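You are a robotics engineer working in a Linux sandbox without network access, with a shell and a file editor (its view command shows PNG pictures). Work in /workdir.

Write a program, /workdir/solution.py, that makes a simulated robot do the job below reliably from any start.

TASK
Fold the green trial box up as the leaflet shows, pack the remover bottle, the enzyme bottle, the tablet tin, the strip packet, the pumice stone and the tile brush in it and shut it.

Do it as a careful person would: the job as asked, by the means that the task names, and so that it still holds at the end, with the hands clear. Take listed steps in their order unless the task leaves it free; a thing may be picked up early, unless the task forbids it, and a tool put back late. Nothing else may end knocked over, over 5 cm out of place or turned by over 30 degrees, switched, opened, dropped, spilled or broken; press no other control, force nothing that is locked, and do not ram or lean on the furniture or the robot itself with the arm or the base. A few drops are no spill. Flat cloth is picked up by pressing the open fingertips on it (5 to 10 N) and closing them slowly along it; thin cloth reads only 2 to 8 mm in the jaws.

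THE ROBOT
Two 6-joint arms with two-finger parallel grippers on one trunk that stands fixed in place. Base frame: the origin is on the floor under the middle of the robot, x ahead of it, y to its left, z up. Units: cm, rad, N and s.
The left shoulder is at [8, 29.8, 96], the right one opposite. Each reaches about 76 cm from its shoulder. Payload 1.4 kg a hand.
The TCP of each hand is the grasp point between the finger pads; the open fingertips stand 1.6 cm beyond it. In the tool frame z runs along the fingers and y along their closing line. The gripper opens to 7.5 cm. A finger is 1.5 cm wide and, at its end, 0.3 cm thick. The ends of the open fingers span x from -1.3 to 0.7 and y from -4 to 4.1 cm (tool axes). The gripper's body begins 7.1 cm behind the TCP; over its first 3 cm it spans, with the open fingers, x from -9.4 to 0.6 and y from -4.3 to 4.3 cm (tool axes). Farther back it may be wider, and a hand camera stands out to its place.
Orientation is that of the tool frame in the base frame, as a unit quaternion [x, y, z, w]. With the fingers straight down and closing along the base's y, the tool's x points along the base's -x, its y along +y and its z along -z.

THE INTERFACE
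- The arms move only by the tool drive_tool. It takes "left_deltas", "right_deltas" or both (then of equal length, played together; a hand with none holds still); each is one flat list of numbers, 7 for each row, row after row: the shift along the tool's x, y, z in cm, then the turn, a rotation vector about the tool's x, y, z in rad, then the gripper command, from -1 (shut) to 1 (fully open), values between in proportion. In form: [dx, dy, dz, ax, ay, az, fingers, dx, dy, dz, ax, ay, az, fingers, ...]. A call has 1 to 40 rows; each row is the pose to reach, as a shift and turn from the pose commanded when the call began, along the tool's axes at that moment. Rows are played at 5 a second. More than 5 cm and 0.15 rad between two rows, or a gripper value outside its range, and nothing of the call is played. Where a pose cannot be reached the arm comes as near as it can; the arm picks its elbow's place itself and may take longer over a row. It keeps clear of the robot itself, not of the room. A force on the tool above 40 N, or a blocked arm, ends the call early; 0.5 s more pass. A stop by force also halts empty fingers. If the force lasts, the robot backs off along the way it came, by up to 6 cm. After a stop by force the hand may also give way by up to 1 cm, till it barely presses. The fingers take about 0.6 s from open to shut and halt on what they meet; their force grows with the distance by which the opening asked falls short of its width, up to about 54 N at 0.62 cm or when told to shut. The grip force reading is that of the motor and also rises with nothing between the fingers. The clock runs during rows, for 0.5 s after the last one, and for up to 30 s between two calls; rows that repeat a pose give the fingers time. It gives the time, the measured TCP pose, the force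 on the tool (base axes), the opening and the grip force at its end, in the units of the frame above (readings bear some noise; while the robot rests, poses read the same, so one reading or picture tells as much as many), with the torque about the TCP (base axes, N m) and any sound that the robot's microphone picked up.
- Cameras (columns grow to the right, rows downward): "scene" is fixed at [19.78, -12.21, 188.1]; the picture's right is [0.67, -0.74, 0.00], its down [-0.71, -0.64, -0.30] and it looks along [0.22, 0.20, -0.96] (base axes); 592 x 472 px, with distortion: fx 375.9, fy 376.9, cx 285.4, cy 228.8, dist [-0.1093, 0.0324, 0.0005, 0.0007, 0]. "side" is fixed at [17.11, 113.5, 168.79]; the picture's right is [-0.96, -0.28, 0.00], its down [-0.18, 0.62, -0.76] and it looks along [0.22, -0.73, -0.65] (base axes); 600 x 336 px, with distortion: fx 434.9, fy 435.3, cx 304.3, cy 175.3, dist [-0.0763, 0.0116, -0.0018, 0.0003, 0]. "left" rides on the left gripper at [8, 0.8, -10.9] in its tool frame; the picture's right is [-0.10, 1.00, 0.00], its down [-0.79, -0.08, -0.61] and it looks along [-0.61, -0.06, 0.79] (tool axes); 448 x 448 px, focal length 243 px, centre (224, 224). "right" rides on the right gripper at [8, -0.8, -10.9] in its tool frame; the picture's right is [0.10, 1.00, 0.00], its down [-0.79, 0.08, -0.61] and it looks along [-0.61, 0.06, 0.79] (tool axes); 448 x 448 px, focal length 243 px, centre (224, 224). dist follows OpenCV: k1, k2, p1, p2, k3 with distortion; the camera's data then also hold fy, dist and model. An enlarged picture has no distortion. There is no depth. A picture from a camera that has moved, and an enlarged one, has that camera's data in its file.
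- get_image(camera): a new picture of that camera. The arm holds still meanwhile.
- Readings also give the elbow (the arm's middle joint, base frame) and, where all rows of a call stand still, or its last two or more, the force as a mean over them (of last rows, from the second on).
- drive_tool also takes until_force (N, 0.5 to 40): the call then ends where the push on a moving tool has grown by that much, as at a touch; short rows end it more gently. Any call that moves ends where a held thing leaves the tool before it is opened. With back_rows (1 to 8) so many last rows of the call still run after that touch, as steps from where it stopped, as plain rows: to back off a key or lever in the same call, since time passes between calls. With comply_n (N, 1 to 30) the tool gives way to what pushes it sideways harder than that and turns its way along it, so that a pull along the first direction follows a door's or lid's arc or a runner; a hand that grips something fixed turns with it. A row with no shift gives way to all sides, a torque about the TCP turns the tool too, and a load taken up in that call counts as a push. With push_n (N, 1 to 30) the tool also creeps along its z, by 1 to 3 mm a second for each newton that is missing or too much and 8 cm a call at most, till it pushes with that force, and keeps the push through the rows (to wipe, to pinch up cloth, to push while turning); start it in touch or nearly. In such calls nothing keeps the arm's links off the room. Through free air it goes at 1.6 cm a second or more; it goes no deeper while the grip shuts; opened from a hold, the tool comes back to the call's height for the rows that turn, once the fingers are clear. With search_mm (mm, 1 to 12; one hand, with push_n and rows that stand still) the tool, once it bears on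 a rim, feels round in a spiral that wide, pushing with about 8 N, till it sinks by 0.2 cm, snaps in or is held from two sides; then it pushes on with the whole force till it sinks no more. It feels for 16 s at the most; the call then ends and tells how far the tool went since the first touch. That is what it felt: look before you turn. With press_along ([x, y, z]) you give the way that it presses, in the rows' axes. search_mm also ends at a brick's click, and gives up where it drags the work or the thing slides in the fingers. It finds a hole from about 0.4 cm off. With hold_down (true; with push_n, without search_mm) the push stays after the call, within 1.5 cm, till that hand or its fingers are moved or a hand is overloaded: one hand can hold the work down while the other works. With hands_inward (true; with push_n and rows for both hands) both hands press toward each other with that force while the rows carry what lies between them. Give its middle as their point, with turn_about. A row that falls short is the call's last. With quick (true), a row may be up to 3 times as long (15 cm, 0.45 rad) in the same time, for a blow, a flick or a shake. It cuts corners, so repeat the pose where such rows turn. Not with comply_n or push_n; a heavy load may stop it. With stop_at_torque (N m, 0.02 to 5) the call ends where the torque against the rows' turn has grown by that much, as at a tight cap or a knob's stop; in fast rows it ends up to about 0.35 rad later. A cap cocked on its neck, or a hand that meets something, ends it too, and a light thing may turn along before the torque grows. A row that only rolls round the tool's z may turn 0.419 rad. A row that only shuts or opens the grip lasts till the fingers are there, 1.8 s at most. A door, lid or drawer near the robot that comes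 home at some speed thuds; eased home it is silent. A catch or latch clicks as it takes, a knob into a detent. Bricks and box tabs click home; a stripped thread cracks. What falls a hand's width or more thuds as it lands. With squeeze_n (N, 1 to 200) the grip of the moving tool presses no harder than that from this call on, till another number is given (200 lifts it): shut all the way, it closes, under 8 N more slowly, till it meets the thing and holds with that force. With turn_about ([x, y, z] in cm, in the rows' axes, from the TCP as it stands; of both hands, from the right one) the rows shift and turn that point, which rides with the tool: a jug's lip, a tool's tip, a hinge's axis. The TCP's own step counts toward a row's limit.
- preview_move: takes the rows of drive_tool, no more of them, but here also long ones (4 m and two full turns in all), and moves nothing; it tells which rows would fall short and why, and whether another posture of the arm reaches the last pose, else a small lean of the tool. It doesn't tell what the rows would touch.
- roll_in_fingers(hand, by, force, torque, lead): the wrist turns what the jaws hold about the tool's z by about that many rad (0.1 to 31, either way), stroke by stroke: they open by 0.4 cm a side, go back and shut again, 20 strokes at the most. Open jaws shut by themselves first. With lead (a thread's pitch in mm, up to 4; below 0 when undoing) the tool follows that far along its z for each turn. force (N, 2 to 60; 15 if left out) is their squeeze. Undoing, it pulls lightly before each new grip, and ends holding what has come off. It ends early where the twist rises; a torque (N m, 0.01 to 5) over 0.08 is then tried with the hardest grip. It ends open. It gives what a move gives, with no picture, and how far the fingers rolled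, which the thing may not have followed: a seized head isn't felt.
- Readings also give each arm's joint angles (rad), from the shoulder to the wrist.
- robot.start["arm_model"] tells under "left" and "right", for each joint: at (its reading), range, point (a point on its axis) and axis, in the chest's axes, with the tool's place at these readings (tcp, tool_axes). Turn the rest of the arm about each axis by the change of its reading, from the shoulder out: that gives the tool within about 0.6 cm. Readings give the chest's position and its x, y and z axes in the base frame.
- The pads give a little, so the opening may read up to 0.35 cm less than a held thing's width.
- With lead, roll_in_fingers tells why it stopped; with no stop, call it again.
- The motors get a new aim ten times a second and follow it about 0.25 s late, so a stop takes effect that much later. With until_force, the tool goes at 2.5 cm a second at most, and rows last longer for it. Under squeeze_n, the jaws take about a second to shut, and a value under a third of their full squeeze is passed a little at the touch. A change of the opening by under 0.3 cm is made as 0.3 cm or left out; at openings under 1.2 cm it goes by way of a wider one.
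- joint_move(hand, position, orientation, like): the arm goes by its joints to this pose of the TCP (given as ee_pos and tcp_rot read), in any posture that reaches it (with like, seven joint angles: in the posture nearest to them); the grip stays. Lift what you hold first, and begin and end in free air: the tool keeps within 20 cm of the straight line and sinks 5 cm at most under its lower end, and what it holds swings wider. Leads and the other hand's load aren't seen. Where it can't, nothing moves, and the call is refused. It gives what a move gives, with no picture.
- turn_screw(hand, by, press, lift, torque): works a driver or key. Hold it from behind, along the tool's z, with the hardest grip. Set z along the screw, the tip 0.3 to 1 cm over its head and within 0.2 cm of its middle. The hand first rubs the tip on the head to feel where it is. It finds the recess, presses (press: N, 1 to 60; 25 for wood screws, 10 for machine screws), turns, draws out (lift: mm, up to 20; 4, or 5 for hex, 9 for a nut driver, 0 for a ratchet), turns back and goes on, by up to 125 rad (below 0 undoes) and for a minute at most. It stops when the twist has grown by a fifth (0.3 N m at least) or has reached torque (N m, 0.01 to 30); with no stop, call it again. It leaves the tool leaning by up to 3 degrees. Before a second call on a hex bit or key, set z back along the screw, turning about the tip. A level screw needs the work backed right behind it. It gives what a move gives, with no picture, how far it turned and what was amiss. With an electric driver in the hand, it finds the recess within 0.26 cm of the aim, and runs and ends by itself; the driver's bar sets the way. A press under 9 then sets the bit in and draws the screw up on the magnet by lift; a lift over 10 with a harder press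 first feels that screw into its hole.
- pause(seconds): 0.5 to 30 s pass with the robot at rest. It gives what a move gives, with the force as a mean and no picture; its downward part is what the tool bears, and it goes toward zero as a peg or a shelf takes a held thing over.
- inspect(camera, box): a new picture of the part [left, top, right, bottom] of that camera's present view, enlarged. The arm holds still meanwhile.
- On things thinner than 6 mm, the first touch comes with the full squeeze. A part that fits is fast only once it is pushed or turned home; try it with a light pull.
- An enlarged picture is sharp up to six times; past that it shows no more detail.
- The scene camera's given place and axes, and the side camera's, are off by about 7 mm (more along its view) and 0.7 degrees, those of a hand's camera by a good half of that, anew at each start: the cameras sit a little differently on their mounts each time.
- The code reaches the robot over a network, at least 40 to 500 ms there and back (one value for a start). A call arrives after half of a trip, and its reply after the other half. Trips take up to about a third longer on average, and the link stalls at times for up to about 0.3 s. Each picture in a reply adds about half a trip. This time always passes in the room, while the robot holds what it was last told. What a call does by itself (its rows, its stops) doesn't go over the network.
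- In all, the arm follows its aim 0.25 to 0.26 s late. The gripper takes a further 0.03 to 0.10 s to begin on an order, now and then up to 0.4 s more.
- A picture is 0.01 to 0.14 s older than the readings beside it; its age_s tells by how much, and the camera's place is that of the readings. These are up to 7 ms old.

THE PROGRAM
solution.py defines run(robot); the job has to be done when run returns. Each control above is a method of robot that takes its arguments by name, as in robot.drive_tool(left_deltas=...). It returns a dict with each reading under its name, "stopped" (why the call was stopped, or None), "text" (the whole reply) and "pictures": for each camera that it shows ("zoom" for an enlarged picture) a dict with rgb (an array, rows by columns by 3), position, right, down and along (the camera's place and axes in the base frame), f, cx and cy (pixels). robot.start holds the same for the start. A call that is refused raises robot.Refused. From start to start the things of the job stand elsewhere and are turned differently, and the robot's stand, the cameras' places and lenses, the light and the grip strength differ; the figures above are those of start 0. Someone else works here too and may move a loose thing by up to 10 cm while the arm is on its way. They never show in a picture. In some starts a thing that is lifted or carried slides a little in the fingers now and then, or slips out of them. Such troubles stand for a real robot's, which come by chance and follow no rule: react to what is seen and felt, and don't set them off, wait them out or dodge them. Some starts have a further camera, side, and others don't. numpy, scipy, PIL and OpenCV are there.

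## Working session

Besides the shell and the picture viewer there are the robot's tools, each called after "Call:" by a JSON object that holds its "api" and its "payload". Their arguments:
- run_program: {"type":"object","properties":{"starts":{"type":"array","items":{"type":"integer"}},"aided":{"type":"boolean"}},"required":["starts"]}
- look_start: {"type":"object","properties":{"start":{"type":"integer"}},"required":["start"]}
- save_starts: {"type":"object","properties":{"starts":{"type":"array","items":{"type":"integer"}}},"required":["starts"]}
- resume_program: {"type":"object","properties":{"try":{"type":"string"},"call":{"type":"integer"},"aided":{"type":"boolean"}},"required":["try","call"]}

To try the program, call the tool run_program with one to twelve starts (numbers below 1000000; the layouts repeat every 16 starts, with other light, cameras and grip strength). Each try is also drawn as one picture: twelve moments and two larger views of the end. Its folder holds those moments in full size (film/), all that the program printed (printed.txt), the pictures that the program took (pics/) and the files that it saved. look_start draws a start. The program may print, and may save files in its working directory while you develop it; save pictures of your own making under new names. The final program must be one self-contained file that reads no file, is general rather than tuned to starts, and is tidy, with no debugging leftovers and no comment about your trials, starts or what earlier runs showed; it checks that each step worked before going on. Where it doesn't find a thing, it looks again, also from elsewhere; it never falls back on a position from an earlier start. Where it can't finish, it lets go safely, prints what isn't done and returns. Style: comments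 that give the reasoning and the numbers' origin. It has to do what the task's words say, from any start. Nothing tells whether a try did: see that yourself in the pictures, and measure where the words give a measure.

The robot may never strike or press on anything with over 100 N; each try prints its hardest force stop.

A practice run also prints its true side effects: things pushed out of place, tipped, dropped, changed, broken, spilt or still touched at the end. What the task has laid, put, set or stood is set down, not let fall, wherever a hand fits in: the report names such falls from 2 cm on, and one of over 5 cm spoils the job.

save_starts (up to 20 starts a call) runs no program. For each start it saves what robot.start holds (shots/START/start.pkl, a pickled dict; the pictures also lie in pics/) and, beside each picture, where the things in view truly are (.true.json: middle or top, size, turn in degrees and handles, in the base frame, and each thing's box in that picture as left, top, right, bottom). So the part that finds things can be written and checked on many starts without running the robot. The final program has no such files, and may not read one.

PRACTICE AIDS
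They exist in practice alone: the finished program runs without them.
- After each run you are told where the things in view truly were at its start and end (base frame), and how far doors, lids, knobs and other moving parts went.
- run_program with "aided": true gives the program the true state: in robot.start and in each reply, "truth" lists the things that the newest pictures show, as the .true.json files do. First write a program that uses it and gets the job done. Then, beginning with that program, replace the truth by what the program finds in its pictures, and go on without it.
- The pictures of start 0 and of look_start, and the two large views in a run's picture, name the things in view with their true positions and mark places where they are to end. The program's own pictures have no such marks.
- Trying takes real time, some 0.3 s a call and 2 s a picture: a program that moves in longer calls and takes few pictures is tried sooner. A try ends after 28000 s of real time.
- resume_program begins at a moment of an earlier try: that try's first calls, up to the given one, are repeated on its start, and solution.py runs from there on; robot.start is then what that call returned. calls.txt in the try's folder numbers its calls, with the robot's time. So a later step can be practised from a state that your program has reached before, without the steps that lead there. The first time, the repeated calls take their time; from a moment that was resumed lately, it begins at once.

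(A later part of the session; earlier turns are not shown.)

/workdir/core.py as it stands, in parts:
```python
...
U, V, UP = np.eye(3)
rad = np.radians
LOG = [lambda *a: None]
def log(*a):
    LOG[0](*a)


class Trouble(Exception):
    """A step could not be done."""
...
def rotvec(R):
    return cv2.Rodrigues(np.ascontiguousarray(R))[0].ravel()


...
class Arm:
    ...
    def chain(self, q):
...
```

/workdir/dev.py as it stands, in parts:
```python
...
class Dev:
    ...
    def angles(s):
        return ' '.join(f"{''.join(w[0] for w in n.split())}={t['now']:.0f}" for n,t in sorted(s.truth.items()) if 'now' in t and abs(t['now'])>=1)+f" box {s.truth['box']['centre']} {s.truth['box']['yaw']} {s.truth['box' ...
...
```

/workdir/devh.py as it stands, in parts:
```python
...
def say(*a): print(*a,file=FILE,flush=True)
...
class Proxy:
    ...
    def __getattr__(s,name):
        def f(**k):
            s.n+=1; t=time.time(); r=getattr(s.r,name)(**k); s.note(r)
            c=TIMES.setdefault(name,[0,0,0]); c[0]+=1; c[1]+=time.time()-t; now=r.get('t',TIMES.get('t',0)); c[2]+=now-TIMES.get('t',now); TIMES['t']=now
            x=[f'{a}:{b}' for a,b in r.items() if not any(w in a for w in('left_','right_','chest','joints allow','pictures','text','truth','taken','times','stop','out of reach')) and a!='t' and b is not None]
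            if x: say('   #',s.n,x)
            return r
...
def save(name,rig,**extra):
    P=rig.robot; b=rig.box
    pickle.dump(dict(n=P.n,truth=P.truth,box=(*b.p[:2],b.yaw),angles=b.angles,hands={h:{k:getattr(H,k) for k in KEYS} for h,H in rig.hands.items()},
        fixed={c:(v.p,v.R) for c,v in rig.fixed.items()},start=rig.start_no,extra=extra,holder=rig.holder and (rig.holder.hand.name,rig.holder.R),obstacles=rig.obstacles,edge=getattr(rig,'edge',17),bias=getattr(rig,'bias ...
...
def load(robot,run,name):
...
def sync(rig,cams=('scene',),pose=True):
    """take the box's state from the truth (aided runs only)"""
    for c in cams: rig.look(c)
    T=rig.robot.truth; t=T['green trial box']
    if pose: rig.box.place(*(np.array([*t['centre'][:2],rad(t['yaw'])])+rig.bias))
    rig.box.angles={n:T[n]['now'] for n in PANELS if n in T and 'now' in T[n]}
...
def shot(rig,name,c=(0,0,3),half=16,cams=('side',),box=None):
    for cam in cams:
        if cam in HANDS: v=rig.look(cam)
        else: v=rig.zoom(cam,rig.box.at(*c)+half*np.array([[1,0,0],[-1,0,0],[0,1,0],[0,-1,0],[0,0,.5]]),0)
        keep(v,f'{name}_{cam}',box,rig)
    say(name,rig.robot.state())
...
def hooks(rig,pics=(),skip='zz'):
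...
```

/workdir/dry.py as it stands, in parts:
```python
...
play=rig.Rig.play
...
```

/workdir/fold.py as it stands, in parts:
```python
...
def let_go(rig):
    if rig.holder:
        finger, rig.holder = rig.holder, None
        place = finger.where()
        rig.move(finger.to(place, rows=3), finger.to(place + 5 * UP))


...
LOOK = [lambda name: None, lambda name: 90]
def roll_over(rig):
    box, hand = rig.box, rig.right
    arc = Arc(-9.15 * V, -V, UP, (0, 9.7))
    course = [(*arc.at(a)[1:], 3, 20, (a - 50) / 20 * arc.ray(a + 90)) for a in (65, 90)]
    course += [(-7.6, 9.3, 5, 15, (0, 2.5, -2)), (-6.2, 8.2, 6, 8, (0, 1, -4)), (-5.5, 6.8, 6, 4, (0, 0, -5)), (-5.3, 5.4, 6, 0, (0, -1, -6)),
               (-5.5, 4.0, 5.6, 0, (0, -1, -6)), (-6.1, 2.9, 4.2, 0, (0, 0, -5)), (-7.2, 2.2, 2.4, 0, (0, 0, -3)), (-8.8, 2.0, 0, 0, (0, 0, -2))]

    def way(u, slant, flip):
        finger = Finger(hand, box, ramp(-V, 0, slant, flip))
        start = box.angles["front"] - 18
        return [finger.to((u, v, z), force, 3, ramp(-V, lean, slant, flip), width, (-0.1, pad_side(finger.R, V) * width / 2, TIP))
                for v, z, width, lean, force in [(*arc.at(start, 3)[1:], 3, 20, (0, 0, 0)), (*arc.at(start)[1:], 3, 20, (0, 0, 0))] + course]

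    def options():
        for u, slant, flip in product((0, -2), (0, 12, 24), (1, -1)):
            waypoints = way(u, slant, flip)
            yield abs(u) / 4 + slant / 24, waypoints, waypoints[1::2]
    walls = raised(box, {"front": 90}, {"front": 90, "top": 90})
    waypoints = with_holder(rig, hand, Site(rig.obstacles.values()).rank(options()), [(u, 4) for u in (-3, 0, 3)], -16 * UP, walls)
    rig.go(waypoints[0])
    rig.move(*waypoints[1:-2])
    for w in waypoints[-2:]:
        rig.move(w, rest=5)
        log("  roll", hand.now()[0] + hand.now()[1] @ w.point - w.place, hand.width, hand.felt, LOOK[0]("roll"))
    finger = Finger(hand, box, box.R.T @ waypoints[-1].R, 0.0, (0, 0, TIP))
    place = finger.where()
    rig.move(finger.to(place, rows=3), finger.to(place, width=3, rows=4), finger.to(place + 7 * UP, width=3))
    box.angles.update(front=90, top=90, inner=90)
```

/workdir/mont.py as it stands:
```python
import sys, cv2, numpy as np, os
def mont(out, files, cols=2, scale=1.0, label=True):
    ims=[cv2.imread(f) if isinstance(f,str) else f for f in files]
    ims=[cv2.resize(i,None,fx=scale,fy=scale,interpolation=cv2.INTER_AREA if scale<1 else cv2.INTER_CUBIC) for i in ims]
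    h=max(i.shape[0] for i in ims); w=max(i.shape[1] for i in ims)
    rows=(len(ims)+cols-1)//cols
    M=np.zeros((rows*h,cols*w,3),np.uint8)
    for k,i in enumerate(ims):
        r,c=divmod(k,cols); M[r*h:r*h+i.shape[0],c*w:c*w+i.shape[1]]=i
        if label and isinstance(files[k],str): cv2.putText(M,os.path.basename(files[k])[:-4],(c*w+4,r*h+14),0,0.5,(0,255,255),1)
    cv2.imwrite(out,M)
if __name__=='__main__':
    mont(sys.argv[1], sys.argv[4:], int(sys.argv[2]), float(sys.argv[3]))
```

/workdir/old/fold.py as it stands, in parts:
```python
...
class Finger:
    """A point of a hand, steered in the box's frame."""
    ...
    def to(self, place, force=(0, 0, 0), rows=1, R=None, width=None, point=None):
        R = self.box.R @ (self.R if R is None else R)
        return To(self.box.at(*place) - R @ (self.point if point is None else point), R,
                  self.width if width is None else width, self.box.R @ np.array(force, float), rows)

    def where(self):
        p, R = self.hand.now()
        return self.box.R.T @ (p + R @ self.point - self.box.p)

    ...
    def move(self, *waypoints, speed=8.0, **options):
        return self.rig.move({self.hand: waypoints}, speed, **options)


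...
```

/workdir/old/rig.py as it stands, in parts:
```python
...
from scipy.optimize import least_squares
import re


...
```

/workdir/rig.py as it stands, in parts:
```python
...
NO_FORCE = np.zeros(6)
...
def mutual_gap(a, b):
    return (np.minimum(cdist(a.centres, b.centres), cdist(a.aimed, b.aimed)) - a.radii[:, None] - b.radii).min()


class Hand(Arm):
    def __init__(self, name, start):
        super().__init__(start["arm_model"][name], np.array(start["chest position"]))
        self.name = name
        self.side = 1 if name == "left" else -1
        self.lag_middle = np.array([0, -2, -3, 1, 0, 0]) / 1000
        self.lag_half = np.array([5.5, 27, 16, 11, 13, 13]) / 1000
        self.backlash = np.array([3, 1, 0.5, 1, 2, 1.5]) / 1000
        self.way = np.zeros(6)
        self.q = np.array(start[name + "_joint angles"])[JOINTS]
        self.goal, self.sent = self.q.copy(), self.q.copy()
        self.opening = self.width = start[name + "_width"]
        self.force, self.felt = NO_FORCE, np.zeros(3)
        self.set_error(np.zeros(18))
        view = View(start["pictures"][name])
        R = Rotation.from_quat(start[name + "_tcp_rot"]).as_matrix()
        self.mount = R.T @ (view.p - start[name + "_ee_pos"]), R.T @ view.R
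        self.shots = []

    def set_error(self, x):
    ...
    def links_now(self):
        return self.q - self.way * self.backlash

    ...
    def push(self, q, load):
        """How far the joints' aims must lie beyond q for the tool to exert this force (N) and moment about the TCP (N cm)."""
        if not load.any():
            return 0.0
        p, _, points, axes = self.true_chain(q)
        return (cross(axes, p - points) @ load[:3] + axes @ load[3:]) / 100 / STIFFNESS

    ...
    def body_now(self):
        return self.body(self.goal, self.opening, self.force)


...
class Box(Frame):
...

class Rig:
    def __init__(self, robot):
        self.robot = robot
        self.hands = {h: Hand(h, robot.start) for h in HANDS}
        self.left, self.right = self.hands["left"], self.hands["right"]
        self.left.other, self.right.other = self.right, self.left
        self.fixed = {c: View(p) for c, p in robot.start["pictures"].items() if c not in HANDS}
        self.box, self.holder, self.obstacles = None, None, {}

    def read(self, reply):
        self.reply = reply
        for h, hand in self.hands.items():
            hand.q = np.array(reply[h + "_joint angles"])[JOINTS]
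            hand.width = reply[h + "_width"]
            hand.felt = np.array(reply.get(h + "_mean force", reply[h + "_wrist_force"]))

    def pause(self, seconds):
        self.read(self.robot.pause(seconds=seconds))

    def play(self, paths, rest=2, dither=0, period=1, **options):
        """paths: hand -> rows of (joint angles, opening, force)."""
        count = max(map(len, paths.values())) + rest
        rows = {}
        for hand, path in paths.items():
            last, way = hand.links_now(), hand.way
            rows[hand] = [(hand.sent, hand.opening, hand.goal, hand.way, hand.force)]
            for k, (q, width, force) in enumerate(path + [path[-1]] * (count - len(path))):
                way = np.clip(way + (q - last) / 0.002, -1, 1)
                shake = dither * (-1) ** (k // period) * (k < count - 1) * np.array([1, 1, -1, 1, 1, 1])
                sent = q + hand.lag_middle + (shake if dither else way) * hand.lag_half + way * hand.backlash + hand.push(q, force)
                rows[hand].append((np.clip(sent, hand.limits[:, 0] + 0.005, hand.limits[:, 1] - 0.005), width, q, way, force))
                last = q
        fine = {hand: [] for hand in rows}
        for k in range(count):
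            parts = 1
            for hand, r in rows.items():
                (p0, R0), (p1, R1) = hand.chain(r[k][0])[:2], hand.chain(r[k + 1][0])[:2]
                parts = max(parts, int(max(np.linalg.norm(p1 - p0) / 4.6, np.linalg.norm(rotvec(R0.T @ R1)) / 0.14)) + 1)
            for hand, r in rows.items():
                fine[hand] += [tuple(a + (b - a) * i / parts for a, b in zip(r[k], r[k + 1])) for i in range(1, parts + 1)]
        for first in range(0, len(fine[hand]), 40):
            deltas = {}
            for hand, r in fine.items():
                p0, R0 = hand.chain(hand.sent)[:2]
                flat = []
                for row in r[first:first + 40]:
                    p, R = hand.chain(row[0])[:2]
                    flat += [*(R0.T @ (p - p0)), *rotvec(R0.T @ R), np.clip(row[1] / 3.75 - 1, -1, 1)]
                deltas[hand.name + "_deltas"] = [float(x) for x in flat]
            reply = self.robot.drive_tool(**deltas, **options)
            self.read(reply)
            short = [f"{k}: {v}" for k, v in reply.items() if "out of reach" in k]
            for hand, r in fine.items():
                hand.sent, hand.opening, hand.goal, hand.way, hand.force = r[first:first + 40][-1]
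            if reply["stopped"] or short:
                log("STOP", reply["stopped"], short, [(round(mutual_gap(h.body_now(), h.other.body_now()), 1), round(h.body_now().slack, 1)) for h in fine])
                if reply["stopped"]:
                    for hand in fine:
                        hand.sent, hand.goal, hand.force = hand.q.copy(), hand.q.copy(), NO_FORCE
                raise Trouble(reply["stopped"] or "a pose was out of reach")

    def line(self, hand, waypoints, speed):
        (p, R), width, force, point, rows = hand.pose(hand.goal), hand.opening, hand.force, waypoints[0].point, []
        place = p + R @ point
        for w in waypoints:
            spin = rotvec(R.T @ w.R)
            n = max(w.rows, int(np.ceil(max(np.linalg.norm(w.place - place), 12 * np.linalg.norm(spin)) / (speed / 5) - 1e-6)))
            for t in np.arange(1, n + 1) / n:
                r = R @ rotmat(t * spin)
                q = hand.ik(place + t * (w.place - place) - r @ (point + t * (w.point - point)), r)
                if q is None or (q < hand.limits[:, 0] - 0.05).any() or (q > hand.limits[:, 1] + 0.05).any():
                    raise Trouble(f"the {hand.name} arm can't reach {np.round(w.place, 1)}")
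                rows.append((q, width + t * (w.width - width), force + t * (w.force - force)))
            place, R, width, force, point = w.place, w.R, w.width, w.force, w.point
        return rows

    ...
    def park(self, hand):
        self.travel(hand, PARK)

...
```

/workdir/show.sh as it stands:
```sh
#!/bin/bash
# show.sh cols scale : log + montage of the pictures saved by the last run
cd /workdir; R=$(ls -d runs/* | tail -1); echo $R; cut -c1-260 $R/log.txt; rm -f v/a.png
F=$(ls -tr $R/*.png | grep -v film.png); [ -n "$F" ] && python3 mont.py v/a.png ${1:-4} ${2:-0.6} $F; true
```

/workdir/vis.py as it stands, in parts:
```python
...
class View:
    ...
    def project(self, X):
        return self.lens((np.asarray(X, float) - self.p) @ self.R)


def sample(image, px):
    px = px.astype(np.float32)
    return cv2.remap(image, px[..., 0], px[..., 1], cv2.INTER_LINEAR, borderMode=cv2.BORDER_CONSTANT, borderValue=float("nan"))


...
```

```bash
cd /workdir && python3 - <<'E'
s=open('/workdir/rig.py').read()
a=s.index("    def play("); b=s.index("    def line(")
s=s[:a]+'''    def play(self, paths, rest=2, dither=0, period=1, **options):
        """paths: hand -> rows of (joint angles, opening, force)."""
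        count = max(map(len, paths.values())) + rest
        rows = {}
        for hand, path in paths.items():
            last, way, rows[hand] = hand.links_now(), hand.way, []
            for k, (q, width, force) in enumerate(path + [path[-1]] * (count - len(path))):
                way = np.clip(way + (q - last) / 0.002, -1, 1)
                shake = dither * (-1) ** (k // period) * (k < count - 1) * np.array([1, 1, -1, 1, 1, 1])
                sent = q + hand.lag_middle + (shake if dither else way) * hand.lag_half + way * hand.backlash + hand.push(q, force)
                rows[hand].append((np.clip(sent, hand.limits[:, 0] + 0.005, hand.limits[:, 1] - 0.005), width, q, way, force))
                last = q
        while rows[hand]:
            rows = self.send(subdivided(rows), options)

    def send(self, rows, options):
        """Play as many of the rows as one call takes; returns those that are left."""
        deltas = {}
        for hand, r in rows.items():
            p0, R0 = hand.chain(hand.sent)[:2]
            flat = []
            for row in r[:40]:
                p, R = hand.chain(row[0])[:2]
                flat += [*(R0.T @ (p - p0)), *rotvec(R0.T @ R), np.clip(row[1] / 3.75 - 1, -1, 1)]
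            deltas[hand.name + "_deltas"] = [float(x) for x in flat]
        reply = self.robot.drive_tool(**deltas, **options)
        self.read(reply)
        stopped, row = reply["stopped"], re.search(r"row (\\d+)", reply["stopped"] or "")
        played = int(row[1]) if row else 40
        for hand, r in rows.items():
            hand.sent, hand.opening, hand.goal, hand.way, hand.force = r[:played][-1]
            if stopped:
                hand.sent, hand.goal, hand.force = hand.q.copy(), hand.q.copy(), NO_FORCE
        short = [f"{k}: {v}" for k, v in reply.items() if "out of reach" in k]
        if stopped or short:
            log("STOP", stopped, short, [(h.name, h.felt, round(mutual_gap(h.body_now(), h.other.body_now()), 1), round(h.body_now().slack, 1)) for h in self.hands.values()])
            # Card that gives way between the fingers is taken for a thing that has dropped out of them.
            if not stopped or "left the tool" not in stopped or any(hand.load for hand in rows):
                raise Trouble(stopped or "a pose was out of reach")
        return {hand: r[played:] for hand, r in rows.items()}

'''+s[b:]
s=s.replace('''class Rig:
''','''def subdivided(rows):
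    """The rows with others put between them, so that no step passes the drive's limits of 5 cm and 0.15 rad."""
    fine = {hand: [(hand.sent, hand.opening, hand.goal, hand.way, hand.force)] for hand in rows}
    for step in zip(*rows.values()):
        parts = 1
        for hand, row in zip(rows, step):
            (p0, R0), (p1, R1) = hand.chain(fine[hand][-1][0])[:2], hand.chain(row[0])[:2]
            parts = max(parts, int(max(np.linalg.norm(p1 - p0) / 4.6, np.linalg.norm(rotvec(R0.T @ R1)) / 0.14)) + 1)
        for hand, row in zip(rows, step):
            last = fine[hand][-1]
            fine[hand] += [tuple(a + (b - a) * i / parts for a, b in zip(last, row)) for i in range(1, parts + 1)]
    return {hand: r[1:] for hand, r in fine.items()}


class Rig:
''').replace("        self.shots = []\n","        self.shots, self.load = [], None\n")
open('/workdir/rig.py','w').write(s)
s=open('/workdir/core.py').read()
s="import re\n"+s
open('/workdir/core.py','w').write(s)
E
cat > solution.py <<'E'
import sys; sys.path.insert(0,'/workdir')
from devh import *
from fold import *
import fold
@guard
def run(robot):
    rig=load(robot,'048_start10','front'); hooks(rig)
    core.LOG[0]=lambda *a: say(*a) if not a[0].startswith('   ') else None
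    roll_over(rig)
    let_go(rig); rig.park(rig.right); rig.park(rig.left); sync(rig)
    shot(rig,'rolled',(0,0,3),16,('side','scene')); save('rolled',rig)
E
python3 dry.py 10;  python3 -c "
import pickle; s=pickle.load(open('runs/048_start10/st_front.pkl','rb')); print(s['n'])"
```

```text
PLAN right 6 -4.2 0.7
 dry 1 s
178
```

Call:
{"api": "resume_program", "payload": {"try": "048_start10", "call": 178, "aided": true}}

```text
start 10: the program ran to its end; ended at 538 s after 17 calls; force stops 0; side effects: none; picture: runs/049_start10/film.png
truly, at the start (base frame, cm): green trial box middle [35.3, -3.2, 74.1], turned -3.0 degrees; remover bottle middle [20.6, -25.1, 75.1], turned 98.0 degrees; green trial box inside top [35.3, -3.0, 74.3], turned -3.0 degrees; enzyme bottle middle [29.5, -32.4, 75.1], turned 48.0 degrees; tablet tin middle [58.4, -28.1, 75.1], turned 80.0 degrees; strip packet middle [35.9, 50.6, 75.0], turned 174.0 degrees; pumice stone middle [30.2, 43.3, 75.1], turned 57.0 degrees; tile brush middle [49.2, 33.8, 75.1], turned 117.0 degrees; green trial box front wall middle [34.6, -15.0, 74.1], turned to -0.0 degrees (shut 90.0, open 0.0); green trial box wall top middle [34.4, -18.0, 74.1], turned to -0.0 degrees (shut 90.0, open 0.0); green trial box left front ear middle [21.8, -14.1, 74.1], turned to -0.0 degrees (shut 90.0, open 0.0); green trial box inner wall middle [34.3, -20.9, 74.1], turned to -0.0 degrees (shut 90.0, open 0.0); green trial box left side middle [22.5, -2.4, 74.1], turned to 0.0 degrees (shut 90.0, open 0.0); green trial box right front ear middle [47.4, -15.6, 74.1], turned to -0.0 degrees (shut 90.0, open 0.0); green trial box right side middle [48.1, -3.9, 74.1], turned to 0.0 degrees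 (shut 90.0, open 0.0); green trial box back wall middle [36.0, 8.6, 74.1], turned to -0.0 degrees (shut 90.0, open 0.0)
truly, at the end (base frame, cm): green trial box middle [39.5, -1.0, 74.1], turned 8.0 degrees; remover bottle middle [20.6, -25.1, 75.1], turned 98.0 degrees; green trial box inside top [39.5, -0.8, 74.3], turned 8.0 degrees; enzyme bottle middle [29.5, -32.4, 75.1], turned 48.0 degrees; tablet tin middle [58.4, -28.1, 75.1], turned 80.0 degrees; strip packet middle [35.9, 50.6, 75.0], turned 174.0 degrees; pumice stone middle [30.2, 43.3, 75.1], turned 57.0 degrees; tile brush middle [49.2, 33.8, 75.1], turned 117.0 degrees; green trial box lid flap middle [34.6, 32.6, 74.2], turned to 0.0 degrees (shut 90.0, open 0.0); green trial box left lid wing middle [24.5, 20.5, 74.2], turned to 0.2 degrees (shut 90.0, open 0.0); green trial box lid middle [36.2, 21.9, 74.2], turned to -0.0 degrees (shut 90.0, open 0.0); green trial box right lid wing middle [47.8, 23.9, 74.2], turned to 0.0 degrees (shut 90.0, open 0.0)
truly, parts that move: green trial box front wall turns from 90 (shut) to 0 (open) degrees: -0 at the start, -0.1 to 90.5 on the way, 51.1 at the end; green trial box wall top turns from 90 (shut) to 0 (open) degrees: -0 at the start, -0 to 97.2 on the way, 54.4 at the end; green trial box left front ear turns from 90 (shut) to 0 (open) degrees: -0 at the start, -0 to 90.3 on the way, 84.7 at the end; green trial box inner wall turns from 90 (shut) to 0 (open) degrees: -0 at the start, -0 to 86.8 on the way, 45.7 at the end; green trial box left side turns from 90 (shut) to 0 (open) degrees: 0 at the start, 0 to 92 on the way, 86.8 at the end; green trial box right front ear turns from 90 (shut) to 0 (open) degrees: -0 at the start, -0 to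 89.8 on the way, 86.4 at the end; green trial box right side turns from 90 (shut) to 0 (open) degrees: 0 at the start, 0 to 92 on the way, 88.8 at the end; green trial box back wall turns from 90 (shut) to 0 (open) degrees: -0 at the start, -0.2 to 0.1 on the way, 0 at the end
```

```bash
cd /workdir && ./show.sh 2 1.0
```

```text
runs/049_start10
began 10:11:17
PLAN right 6 -4.2 0.7
  hold left [0. 4. 0.] [-0.76  0.69 -0.3 ] [-2.25  2.52 21.22]
STOP stopped in row 4 (right hand): the held thing left the tool; the commanded pose is now the measured one [] [('left', array([-2.5,  3.5,  7.3]), np.float64(2.2), np.float64(2.0)), ('right', array([-1.1,  0.6,  1.8]), np.float64(2.2), np.float64(12.6))]
  roll [-0.11 -0.06  0.52] 2.29 [0.31 0.08 6.68] fBE=83 fFE=90 front=89 inner=54 nBE=82 nFE=90 top=97
  roll [-0.18  0.14  0.74] 1.42 [-0.11 -1.47  9.21] fBE=83 fFE=90 front=90 inner=87 nBE=82 nFE=90 top=80
rolled [195] far=89? fBE=83? fFE=86? front=51? inner=46? near=87? nBE=82? nFE=85? top=54? box [39.5, -1.0, 74.1] 8.0 t0
CHECKPOINT rolled 195
took 62 s calls,real,robot: {'drive_tool': [12.0, 57.0, 37.0], 't': 538.0, 'get_image': [3.0, 3.0, 0.0], 'inspect': [2.0, 2.0, 0.0]}
```

View /workdir/v/a.png

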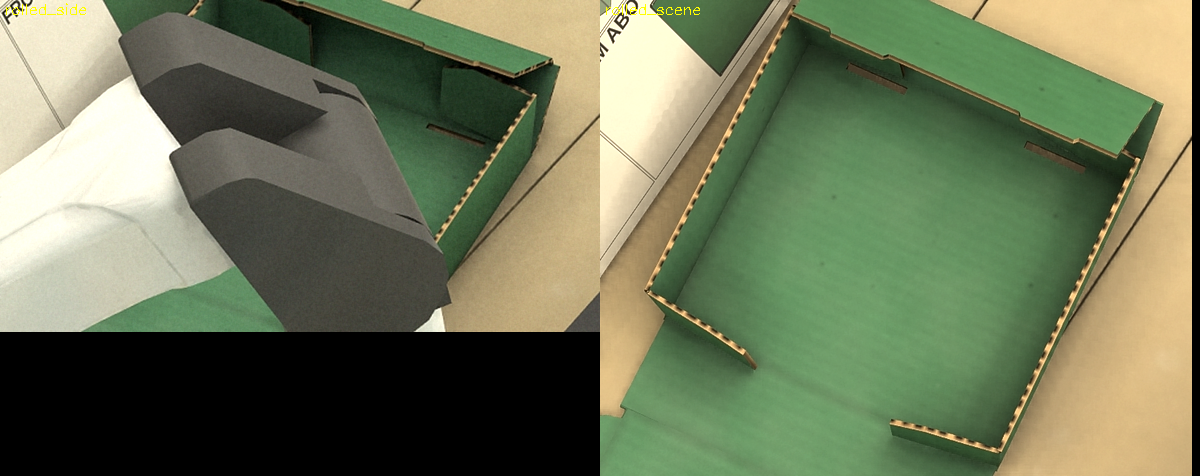

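```bash
cd /workdir && python3 - <<'E'
s=open('/workdir/fold.py').read()
a=s.index("    for w in waypoints[-2:]:")
s=s[:a]+'''    rig.move(waypoints[-2])
    finger = Finger(hand, box, box.R.T @ waypoints[-1].R, 0.0, (0, 0, TIP))
    u = finger.where()[0]
    def rep(n): log("  roll", n, finger.where(), hand.width, rig.reply["right_gripper_force"], hand.felt, LOOK[0]("roll"))
    rep("before")
    rig.move(finger.to((u, -8.8, 2.4), -3 * UP, 3), rest=5); rep("shut")
    rig.pause(2); rep("paused")
    rig.move(finger.to((u, -8.8, 2.9), rows=3), rest=5); rep("unloaded")
    rig.move(finger.to((u, -8.8, 2.9), rows=3, width=1.8), finger.to((u, -8.8, 1.6), rows=4, width=1.8), rest=2); rep("deeper")
    rig.move(finger.to((u, -8.8, 1.6), rows=3), rest=5); rep("shut")
    rig.move(finger.to((u, -8.8, 1.6), -15 * UP, rows=3), rest=5); rep("pressed")
    place = finger.where()
    rig.move(finger.to(place, rows=3), finger.to(place, width=3, rows=4), finger.to(place + 7 * UP, width=3)); rep("left")
    box.angles.update(front=90, top=90, inner=90)
'''
open('/workdir/fold.py','w').write(s)
E
sed -i "s/hooks(rig)/hooks(rig,('roll',),'back')/" solution.py; python3 dry.py 10
```

```text
PLAN right 6 -4.2 0.7
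 dry 1 s
```

Call:
{"api": "resume_program", "payload": {"try": "048_start10", "call": 178, "aided": true}}

```text
start 10: the program ran to its end; ended at 550 s after 28 calls; force stops 0; side effects: none; picture: runs/050_start10/film.png
truly, at the start (base frame, cm): green trial box middle [35.3, -3.2, 74.1], turned -3.0 degrees; remover bottle middle [20.6, -25.1, 75.1], turned 98.0 degrees; green trial box inside top [35.3, -3.0, 74.3], turned -3.0 degrees; enzyme bottle middle [29.5, -32.4, 75.1], turned 48.0 degrees; tablet tin middle [58.4, -28.1, 75.1], turned 80.0 degrees; strip packet middle [35.9, 50.6, 75.0], turned 174.0 degrees; pumice stone middle [30.2, 43.3, 75.1], turned 57.0 degrees; tile brush middle [49.2, 33.8, 75.1], turned 117.0 degrees; green trial box front wall middle [34.6, -15.0, 74.1], turned to -0.0 degrees (shut 90.0, open 0.0); green trial box wall top middle [34.4, -18.0, 74.1], turned to -0.0 degrees (shut 90.0, open 0.0); green trial box left front ear middle [21.8, -14.1, 74.1], turned to -0.0 degrees (shut 90.0, open 0.0); green trial box inner wall middle [34.3, -20.9, 74.1], turned to -0.0 degrees (shut 90.0, open 0.0); green trial box left side middle [22.5, -2.4, 74.1], turned to 0.0 degrees (shut 90.0, open 0.0); green trial box right front ear middle [47.4, -15.6, 74.1], turned to -0.0 degrees (shut 90.0, open 0.0); green trial box right side middle [48.1, -3.9, 74.1], turned to 0.0 degrees (shut 90.0, open 0.0); green trial box back wall middle [36.0, 8.6, 74.1], turned to -0.0 degrees (shut 90.0, open 0.0)
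truly, at the end (base frame, cm): green trial box middle [39.5, -1.0, 74.1], turned 8.0 degrees; remover bottle middle [20.6, -25.1, 75.1], turned 98.0 degrees; green trial box inside top [39.5, -0.9, 74.3], turned 8.0 degrees; enzyme bottle middle [29.5, -32.4, 75.1], turned 48.0 degrees; tablet tin middle [58.4, -28.1, 75.1], turned 80.0 degrees; strip packet middle [35.9, 50.6, 75.0], turned 174.0 degrees; pumice stone middle [30.2, 43.3, 75.1], turned 57.0 degrees; tile brush middle [49.2, 33.8, 75.1], turned 117.0 degrees; green trial box lid flap middle [34.6, 32.6, 74.2], turned to 0.0 degrees (shut 90.0, open 0.0); green trial box lid middle [36.2, 21.8, 74.2], turned to -0.0 degrees (shut 90.0, open 0.0); green trial box left lid wing middle [24.5, 20.5, 74.2], turned to 0.2 degrees (shut 90.0, open 0.0); green trial box right lid wing middle [47.8, 23.9, 74.2], turned to 0.0 degrees (shut 90.0, open 0.0)
truly, parts that move: green trial box front wall turns from 90 (shut) to 0 (open) degrees: -0 at the start, -0 to 90 on the way, 89.8 at the end; green trial box wall top turns from 90 (shut) to 0 (open) degrees: -0 at the start, -0 to 97.4 on the way, 69.5 at the end; green trial box left front ear turns from 90 (shut) to 0 (open) degrees: -0 at the start, -0 to 90.1 on the way, 89.6 at the end; green trial box inner wall turns from 90 (shut) to 0 (open) degrees: -0 at the start, -0 to 110.3 on the way, 109 at the end; green trial box left side turns from 90 (shut) to 0 (open) degrees: 0 at the start, 0 to 90.2 on the way, 88.3 at the end; green trial box right front ear turns from 90 (shut) to 0 (open) degrees: -0 at the start, -0 to 90.1 on the way, 89.6 at the end; green trial box right side turns from 90 (shut) to 0 (open) degrees: 0 at the start, 0 to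 89.5 on the way, 89.5 at the end; green trial box back wall turns from 90 (shut) to 0 (open) degrees: -0 at the start, -0 to 0.4 on the way, 0 at the end
```

```bash
cd /workdir && ./show.sh 2 1.0 | cut -c1-200; python3 mont.py v/a.png 2 1.0 runs/050_start10/rolled*.png
```

```text
runs/050_start10
began 10:14:06
PLAN right 6 -4.2 0.7
  hold left [0. 4. 0.] [-0.71  0.69 -0.27] [-2.13  2.19 20.76]
STOP stopped in row 4 (right hand): the held thing left the tool; the commanded pose is now the measured one [] [('left', array([-3.2,  3.4,  7.8]), np.float64(2.1), np.float64(2.0)), ('right', array(
  roll before [-0.23 -8.45  2.86] 2.27 3.3 [-1.5  0.4  8.1] fFE=90 front=89 inner=53 nFE=90 top=97
  roll shut [-0.34 -8.7   2.87] 1.38 45.8 [ 2.46 -0.06  4.65] fFE=90 front=89 inner=86 nFE=90 top=80
  roll paused [-0.26 -8.65  2.94] 1.36 43.7 [ 1.89 -0.74  4.79] fFE=90 front=90 inner=88 nFE=90 top=79
  roll unloaded [-0.24 -8.82  3.06] 1.34 42.5 [ 0.71 -1.96  0.25] fFE=90 front=90 inner=90 nFE=90 top=78
  roll deeper [-0.25 -8.73  2.37] 1.81 2.5 [-0.07  0.18  5.32] fFE=90 front=89 inner=78 nFE=90 top=86
  roll shut [-0.28 -9.02  2.35] 0.85 49.5 [ 0.42 -0.18  8.66] fFE=90 front=90 inner=110 nFE=90 top=70
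  roll pressed [-0.37 -8.98  2.11] 0.85 49.1 [ 2.82  0.31 22.46] fFE=90 front=90 inner=110 nFE=90 top=70
  roll left [-0.21 -9.2   9.01] 2.98 0.1 [ 0.01 -0.21 -0.59] fFE=90 front=90 inner=109 nFE=90 top=70
rolled [206] far=90? fBE=83? fFE=90? front=90? inner=109? near=88? nBE=82? nFE=90? top=70? box [39.5, -1.0, 74.1] 8.0 t0
CHECKPOINT rolled 206
took 105 s calls,real,robot: {'drive_tool': [16.0, 85.0, 46.0], 't': 549.0, 'get_image': [9.0, 10.0, 0.0], 'pause': [1.0, 6.0, 3.0], 'inspect': [2.0, 2.0, 0.0]}
```

View /workdir/v/a.png

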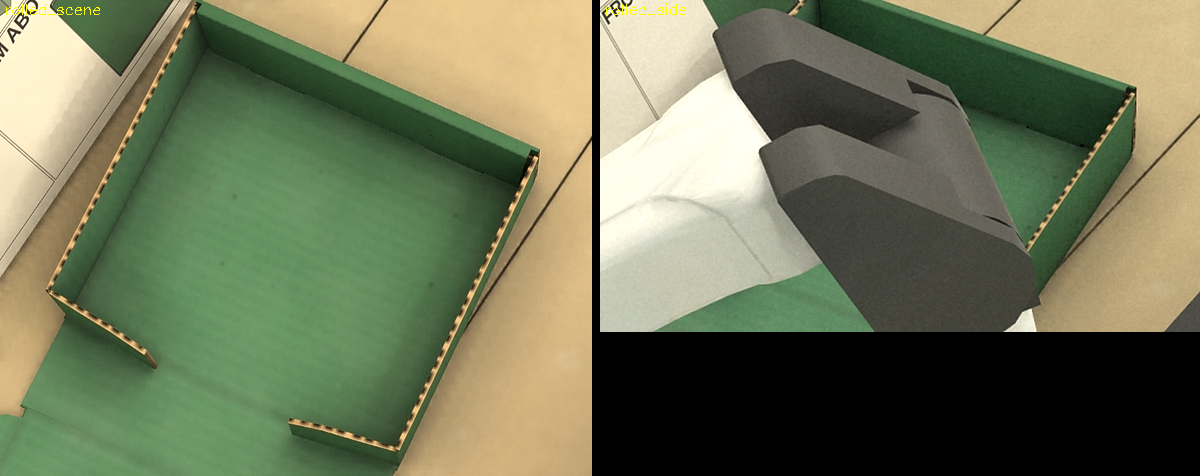

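```bash
cd /workdir
python3 - <<'E'
s=open('/workdir/fold.py').read()
a=s.index("    rig.move(finger.to((u, -8.8, 2.4), -3 * UP, 3), rest=5)")
s=s[:a]+'''    rig.move(finger.to((u, -8.7, 2.2), -4 * UP, rows=2, width=1.9), finger.to((u, -8.8, 1.0), -3 * UP, rows=4, width=1.7), rest=2); rep("deeper")
    place = finger.where()
    rig.move(finger.to(place), rest=5); rep("shut")
    rig.move(finger.to(place, width=2.5, rows=3), finger.to((u, -8.8, 7.5), width=2.5), finger.to((u, -8.7, 7.0), rows=4)); rep("above")
    for f in (6, 14):
        rig.move(finger.to((u, -8.7, 5.5), -f * UP, rows=5), rest=3); rep("pressed")
    rig.move(finger.to((u, -8.7, 5.6), rows=3), finger.to((u, -8.7, 9))); rep("left")
    box.angles.update(front=90, top=90, inner=90)
'''
open('/workdir/fold.py','w').write(s)
s=open('/workdir/devh.py').read()
s=s.replace("            if x: say(","            x+=[l for l in r.get('text','').split('\\n') if any(w in l for w in('click','sound','heard','thud','microph'))]\n            if x: say(")
open('/workdir/devh.py','w').write(s)
E
sed -i "s/hooks(rig,('roll',),'back')/hooks(rig,(),'back')/; s/let_go(rig); rig.park(rig.right); rig.park(rig.left); sync(rig)/say(rig.reply['text'][-700:])/" solution.py; python3 dry.py 10
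```

```text
PLAN right 6 -4.2 0.7
 dry 1 s
```

Call:
{"api": "resume_program", "payload": {"try": "048_start10", "call": 178, "aided": true}}

```text
start 10: the program ran to its end; ended at 532 s after 21 calls; force stops 0; side effects: trial box is still touched; picture: runs/051_start10/film.png
truly, at the start (base frame, cm): green trial box middle [35.3, -3.2, 74.1], turned -3.0 degrees; remover bottle middle [20.6, -25.1, 75.1], turned 98.0 degrees; green trial box inside top [35.3, -3.0, 74.3], turned -3.0 degrees; enzyme bottle middle [29.5, -32.4, 75.1], turned 48.0 degrees; tablet tin middle [58.4, -28.1, 75.1], turned 80.0 degrees; strip packet middle [35.9, 50.6, 75.0], turned 174.0 degrees; pumice stone middle [30.2, 43.3, 75.1], turned 57.0 degrees; tile brush middle [49.2, 33.8, 75.1], turned 117.0 degrees; green trial box front wall middle [34.6, -15.0, 74.1], turned to -0.0 degrees (shut 90.0, open 0.0); green trial box wall top middle [34.4, -18.0, 74.1], turned to -0.0 degrees (shut 90.0, open 0.0); green trial box left front ear middle [21.8, -14.1, 74.1], turned to -0.0 degrees (shut 90.0, open 0.0); green trial box inner wall middle [34.3, -20.9, 74.1], turned to -0.0 degrees (shut 90.0, open 0.0); green trial box left side middle [22.5, -2.4, 74.1], turned to 0.0 degrees (shut 90.0, open 0.0); green trial box right front ear middle [47.4, -15.6, 74.1], turned to -0.0 degrees (shut 90.0, open 0.0); green trial box right side middle [48.1, -3.9, 74.1], turned to 0.0 degrees (shut 90.0, open 0.0); green trial box back wall middle [36.0, 8.6, 74.1], turned to -0.0 degrees (shut 90.0, open 0.0)
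truly, at the end (base frame, cm): green trial box middle [39.5, -1.0, 74.1], turned 8.0 degrees; remover bottle middle [20.6, -25.1, 75.1], turned 98.0 degrees; green trial box inside top [39.5, -0.8, 74.3], turned 8.0 degrees; enzyme bottle middle [29.5, -32.4, 75.1], turned 48.0 degrees; tablet tin middle [58.4, -28.1, 75.1], turned 80.0 degrees; strip packet middle [35.9, 50.6, 75.0], turned 174.0 degrees; pumice stone middle [30.2, 43.3, 75.1], turned 57.0 degrees; tile brush middle [49.2, 33.8, 75.1], turned 117.0 degrees; green trial box inner wall middle [41.0, -11.1, 80.4], turned to 40.4 degrees (shut 90.0, open 0.0); green trial box back wall middle [37.8, 10.7, 74.2], turned to 0.3 degrees (shut 90.0, open 0.0); green trial box wall top middle [41.3, -13.3, 78.6], turned to 55.0 degrees (shut 90.0, open 0.0); green trial box left back ear middle [30.9, 7.1, 77.0], turned to 81.8 degrees (shut 90.0, open 0.0); green trial box right back ear middle [45.4, 9.1, 76.9], turned to 83.1 degrees (shut 90.0, open 0.0); green trial box front wall middle [41.1, -11.7, 76.2], turned to 50.9 degrees (shut 90.0, open 0.0); green trial box left front ear middle [33.6, -11.1, 77.0], turned to 84.6 degrees (shut 90.0, open 0.0); green trial box right front ear middle [48.1, -8.9, 76.9], turned to 86.2 degrees (shut 90.0, open 0.0)
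truly, parts that move: green trial box front wall turns from 90 (shut) to 0 (open) degrees: -0 at the start, -0 to 89.4 on the way, 50.9 at the end; green trial box wall top turns from 90 (shut) to 0 (open) degrees: -0 at the start, -0 to 97.1 on the way, 55 at the end; green trial box left front ear turns from 90 (shut) to 0 (open) degrees: -0 at the start, -0 to 89.6 on the way, 84.6 at the end; green trial box inner wall turns from 90 (shut) to 0 (open) degrees: -0 at the start, -0 to 79.2 on the way, 40.4 at the end; green trial box left side turns from 90 (shut) to 0 (open) degrees: 0 at the start, 0 to 90 on the way, 90 at the end; green trial box right front ear turns from 90 (shut) to 0 (open) degrees: -0 at the start, -0 to 89.6 on the way, 86.2 at the end; green trial box right side turns from 90 (shut) to 0 (open) degrees: 0 at the start, 0 to 87.6 on the way, 87.6 at the end; green trial box back wall turns from 90 (shut) to 0 (open) degrees: -0 at the start, -0 to 0.3 on the way, 0.3 at the end
```

```bash
cd /workdir && ./show.sh 2 1.0 | cut -c1-200 | tail -22
```

```text
  roll left [-0.08 -8.75  8.96] 0.0 41.2 [-0.18 -0.18 -0.74] fFE=86 front=51 inner=40 nFE=85 top=55
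3.25, 3.36, 23.89]
left_moment: [-0.05, 0.08, 0.0]
left_width: 0.0
left_gripper_force: 29.6
left_joint angles: [0.6, 0.564, 0.0, 2.224, -0.237, 1.518, 0.819]
left_elbow: [19.3, 20.9, 118.29]
right_ee_pos: [40.63, -9.2, 85.01]
right_tcp_rot: [-0.085, 0.996, -0.003, 0.009]
right_wrist_force: [-0.3, -0.6, -0.3]
right_mean force: [-0.18, -0.18, -0.74]
right_moment: [0.01, 0.04, 0.04]
right_width: 0.0
right_gripper_force: 41.2
right_joint angles: [0.51, 0.738, 0.0, 1.33, 1.059, 1.583, 0.34]
right_elbow: [23.19, -20.39, 115.49]
right joints allow a turn about the tool's z of: [1.745, -2.443]
chest position: [-0.02, -0.0, 96.02]
chest axes: [[1.0, 0.0, 0.0004], [0.0, 1.0, 0.0], [-0.0004, 0.0, 1.0]]
rolled [199] far=88? fBE=83 fFE=86 front=51 inner=40 near=90? nBE=82 nFE=85 top=55 box [39.5, -1.0, 74.1] 8.0 t0
CHECKPOINT rolled 199
took 57 s calls,real,robot: {'drive_tool': [12.0, 49.0, 31.0], 't': 532.0, 'get_image': [7.0, 6.0, 0.0], 'inspect': [2.0, 2.0, 0.0]}
```

```bash
cd /workdir && grep "roll\|#" runs/051_start10/log.txt | cut -c1-200 | head -8; grep -c . runs/050_start10/printed.txt; grep -il click runs/050_start10/*.txt
```

```text
  roll before [-0.21 -8.42  2.64] 2.29 3.1 [-1.06  0.41  6.29] fFE=90 front=89 inner=54 nFE=90 top=97
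  roll deeper [-0.17 -8.6   2.42] 1.87 10.3 [ 0.81 -0.04 13.27] fFE=90 front=89 inner=62 nFE=90 top=97
  roll shut [-0.2  -8.63  2.57] 1.57 58.7 [ 2.78 -2.63  1.39] fFE=90 front=89 inner=79 nFE=90 top=85
  roll above [-0.01 -8.9   6.88] 0.0 40.7 [-0.52 -0.01  0.8 ] fFE=86 front=52 inner=41 nFE=85 top=57
  roll pressed [-0.14 -8.68  5.42] 0.0 41.3 [ 0.24 -0.22  6.63] fFE=86 front=50 inner=50 nFE=86 top=67
  roll pressed [-0.16 -8.64  5.19] 0.0 40.8 [ 1.77  1.06 10.98] fFE=88 front=51 inner=52 nFE=88 top=68
  roll left [-0.08 -8.75  8.96] 0.0 41.2 [-0.18 -0.18 -0.74] fFE=86 front=51 inner=40 nFE=85 top=55
rolled [199] far=88? fBE=83 fFE=86 front=51 inner=40 near=90? nBE=82 nFE=85 top=55 box [39.5, -1.0, 74.1] 8.0 t0
0
```

```bash
cd /workdir && python3 - <<'E'
s=open('/workdir/fold.py').read()
s=s.replace('''(-5.5, 6.8, 6, 4, (0, 0, -5)), (-5.3, 5.4, 6, 0, (0, -1, -6)),
               (-5.5, 4.0, 5.6, 0, (0, -1, -6)), (-6.1, 2.9, 4.2, 0, (0, 0, -5)), (-7.2, 2.2, 2.4, 0, (0, 0, -3)), (-8.8, 2.0, 0, 0, (0, 0, -2))]''','''(-5.5, 6.8, 5.6, 4, (0, 0, -5)), (-5.3, 5.4, 5, 0, (0, -1, -6)),
               (-5.4, 4.0, 4.3, 0, (0, -1, -6)), (-5.6, 2.5, 3.9, 0, (0, 0, -6)), (-5.7, 0.9, 3.8, 0, (0, 0, -4)), (-7.2, 0.9, 2.3, 0, (0, 0, -2))]''')
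a=s.index("    rig.move(*waypoints[1:-2])")
s=s[:a]+'''    finger = Finger(hand, box, box.R.T @ waypoints[-1].R, 0.0, (0, 0, TIP))
    def rep(n): log("  roll", n, finger.where(), hand.width, rig.reply["right_gripper_force"], hand.felt, LOOK[0]("roll"))
    rig.move(*waypoints[1:-1]); rep("down")
    u = finger.where()[0]
    rig.move(waypoints[-1], finger.to((u, -8.8, 0.9), rows=3), rest=5); rep("shut")
    place = finger.where()
    rig.move(finger.to(place, width=2.5, rows=3), finger.to((u, -8.8, 7.5), width=2.5), finger.to((u, -8.7, 7.0), rows=4)); rep("above")
    for f in (8, 20):
        rig.move(finger.to((u, -8.7, 5.5), -f * UP, rows=5), rest=3); rep("pressed")
    rig.move(finger.to((u, -8.7, 5.6), rows=3), finger.to((u, -8.7, 9))); rep("left")
    box.angles.update(front=90, top=90, inner=90)
'''
open('/workdir/fold.py','w').write(s)
E
sed -i "s/say(rig.reply\['text'\]\[-700:\])/pass/" solution.py; python3 dry.py 10
```

```text
PLAN right 6 -5.5 0.1
 dry 1 s
```

Call:
{"api": "resume_program", "payload": {"try": "048_start10", "call": 178, "aided": true}}

```text
start 10: the program ran to its end; ended at 530 s after 18 calls; force stops 0; side effects: trial box is still touched; picture: runs/052_start10/film.png
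truly, at the start (base frame, cm): green trial box middle [35.3, -3.2, 74.1], turned -3.0 degrees; remover bottle middle [20.6, -25.1, 75.1], turned 98.0 degrees; green trial box inside top [35.3, -3.0, 74.3], turned -3.0 degrees; enzyme bottle middle [29.5, -32.4, 75.1], turned 48.0 degrees; tablet tin middle [58.4, -28.1, 75.1], turned 80.0 degrees; strip packet middle [35.9, 50.6, 75.0], turned 174.0 degrees; pumice stone middle [30.2, 43.3, 75.1], turned 57.0 degrees; tile brush middle [49.2, 33.8, 75.1], turned 117.0 degrees; green trial box front wall middle [34.6, -15.0, 74.1], turned to -0.0 degrees (shut 90.0, open 0.0); green trial box wall top middle [34.4, -18.0, 74.1], turned to -0.0 degrees (shut 90.0, open 0.0); green trial box left front ear middle [21.8, -14.1, 74.1], turned to -0.0 degrees (shut 90.0, open 0.0); green trial box inner wall middle [34.3, -20.9, 74.1], turned to -0.0 degrees (shut 90.0, open 0.0); green trial box left side middle [22.5, -2.4, 74.1], turned to 0.0 degrees (shut 90.0, open 0.0); green trial box right front ear middle [47.4, -15.6, 74.1], turned to -0.0 degrees (shut 90.0, open 0.0); green trial box right side middle [48.1, -3.9, 74.1], turned to 0.0 degrees (shut 90.0, open 0.0); green trial box back wall middle [36.0, 8.6, 74.1], turned to -0.0 degrees (shut 90.0, open 0.0)
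truly, at the end (base frame, cm): green trial box middle [39.5, -1.0, 74.1], turned 8.0 degrees; remover bottle middle [20.6, -25.1, 75.1], turned 98.0 degrees; green trial box inside top [39.5, -0.8, 74.3], turned 8.0 degrees; enzyme bottle middle [29.5, -32.4, 75.1], turned 48.0 degrees; tablet tin middle [58.4, -28.1, 75.1], turned 80.0 degrees; strip packet middle [35.9, 50.6, 75.0], turned 174.0 degrees; pumice stone middle [30.2, 43.3, 75.1], turned 57.0 degrees; tile brush middle [49.2, 33.8, 75.1], turned 117.0 degrees; green trial box wall top middle [40.8, -9.8, 79.6], turned to 69.7 degrees (shut 90.0, open 0.0); green trial box back wall middle [37.8, 10.7, 74.1], turned to 0.1 degrees (shut 90.0, open 0.0); green trial box inner wall middle [40.8, -9.4, 77.1], turned to 108.4 degrees (shut 90.0, open 0.0); green trial box front wall middle [40.9, -10.1, 76.8], turned to 89.8 degrees (shut 90.0, open 0.0); green trial box left back ear middle [31.0, 7.1, 76.9], turned to 81.8 degrees (shut 90.0, open 0.0); green trial box right back ear middle [45.4, 9.1, 76.8], turned to 83.1 degrees (shut 90.0, open 0.0); green trial box left front ear middle [33.6, -10.8, 76.9], turned to 89.6 degrees (shut 90.0, open 0.0); green trial box right front ear middle [48.0, -8.7, 76.8], turned to 89.6 degrees (shut 90.0, open 0.0)
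truly, parts that move: green trial box front wall turns from 90 (shut) to 0 (open) degrees: -0 at the start, -0 to 90 on the way, 89.8 at the end; green trial box wall top turns from 90 (shut) to 0 (open) degrees: -0 at the start, -0 to 97.2 on the way, 69.7 at the end; green trial box left front ear turns from 90 (shut) to 0 (open) degrees: -0 at the start, -0 to 89.6 on the way, 89.6 at the end; green trial box inner wall turns from 90 (shut) to 0 (open) degrees: -0 at the start, -0 to 110.3 on the way, 108.4 at the end; green trial box left side turns from 90 (shut) to 0 (open) degrees: 0 at the start, 0 to 90.1 on the way, 90.1 at the end; green trial box right front ear turns from 90 (shut) to 0 (open) degrees: -0 at the start, -0 to 89.6 on the way, 89.6 at the end; green trial box right side turns from 90 (shut) to 0 (open) degrees: 0 at the start, 0 to 87.6 on the way, 87.6 at the end; green trial box back wall turns from 90 (shut) to 0 (open) degrees: -0 at the start, -0 to 0.1 on the way, 0.1 at the end
```

```bash
cd /workdir && grep "roll\|#\|STOP" runs/052_start10/log.txt | cut -c1-200; python3 mont.py v/a.png 2 1.0 runs/052_start10/rolled*.png
```

```text
  roll down [-0.15 -7.74  0.97] 3.78 1.6 [0.2  0.36 5.41] fFE=90 front=89 inner=49 nFE=90 top=97
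  roll shut [-0.19 -8.93  1.01] 0.85 45.3 [4.14 2.09 0.38] fFE=90 front=90 inner=110 nFE=90 top=70
  roll above [-0.23 -8.79  6.6 ] 0.0 41.2 [-0.83 -0.79  0.52] fFE=90 front=90 inner=109 nFE=90 top=70
  roll pressed [-0.32 -8.77  5.38] 0.0 41.1 [ 1.47 -0.53 12.38] fFE=90 front=90 inner=108 nFE=90 top=70
  roll pressed [-0.34 -8.88  5.22] 0.0 40.9 [ 0.76  0.23 15.08] fFE=90 front=90 inner=108 nFE=90 top=70
  roll left [-0.13 -8.7   9.03] 0.0 41.5 [-0.32 -0.07 -0.63] fFE=90 front=90 inner=108 nFE=90 top=70
rolled [196] far=88? fBE=83 fFE=90 front=90 inner=108 near=90? nBE=82 nFE=90 top=70 box [39.5, -1.0, 74.1] 8.0 t0
CHECKPOINT rolled 196
```

```bash
cd /workdir && cat > /tmp/sl.py <<'E'
import sys,os,pickle; sys.path.insert(0,'/workdir'); os.chdir('/tmp')
from devh import *
def rect(f,box,u0,u1,v0,v1,z,s=60):
    v=pickle.load(open(f,'rb'))[0]
    U_,V_=np.meshgrid(np.arange(u0,u1,1/s),np.arange(v1,v0,-1/s))
    X=np.dstack([U_,V_,0*U_+z])@box.R.T+box.p
    im=np.nan_to_num(sample(v.rgb.astype(np.float32),v.project(X)))[:,:,::-1]; im=np.clip(im*1.3,0,255).astype(np.uint8).copy()
    for y in range(int(np.ceil(v0)),int(v1)+1): cv2.line(im,(0,int((v1-y)*s)),(40,int((v1-y)*s)),(0,0,255),1); cv2.putText(im,str(y),(42,int((v1-y)*s)+4),0,.45,(0,0,255))
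    return im
st=pickle.load(open('/workdir/runs/049_start10/st_rolled.pkl','rb')); b=Box(*st['box'])
a=rect('/workdir/runs/049_start10/rolled_scene.pkl',b,-11,11,-11,-6,0.25,55)
c=rect('/workdir/runs/050_start10/rolled_scene.pkl',b,-11,11,-11,-6,0.25,55)
v=pickle.load(open('/workdir/runs/044_start10/pried_right.pkl','rb'))[0]
st=pickle.load(open('/workdir/runs/044_start10/st_front.pkl','rb')); b=Box(*st['box'])
d=rect('/workdir/runs/044_start10/pried_right.pkl',b,-11,11,-11,-6,0.25,55)
cv2.imwrite('/workdir/v/a.png',np.vstack([a,c,d]))
print(pickle.load(open('/workdir/runs/050_start10/st_rolled.pkl','rb'))['truth']['inner'])
E
python3 /tmp/sl.py; python3 - <<'E'
import json
for t in json.load(open('/workdir/start0/pics/000_scene.true.json')):
    if any(k in t['name'] for k in('inner','top','front wall')): print(t)
E
```

```text
{'name': 'green trial box inner wall', 'centre': [40.8, -9.4, 77.1], 'handles': [[40.8, -9.4, 75.3]], 'moves': 'turns', 'axis': [-0.99, -0.14, 0.0], 'pivot': [40.8, -9.5, 79.7], 'now': 109.0, 'shut_open': [90.0, 0.0], 'seen': 202}Traceback (most recent call last):
  File "<stdin>", line 2, in <module>
FileNotFoundError: [Errno 2] No such file or directory: '/workdir/start0/pics/000_scene.true.json'
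```

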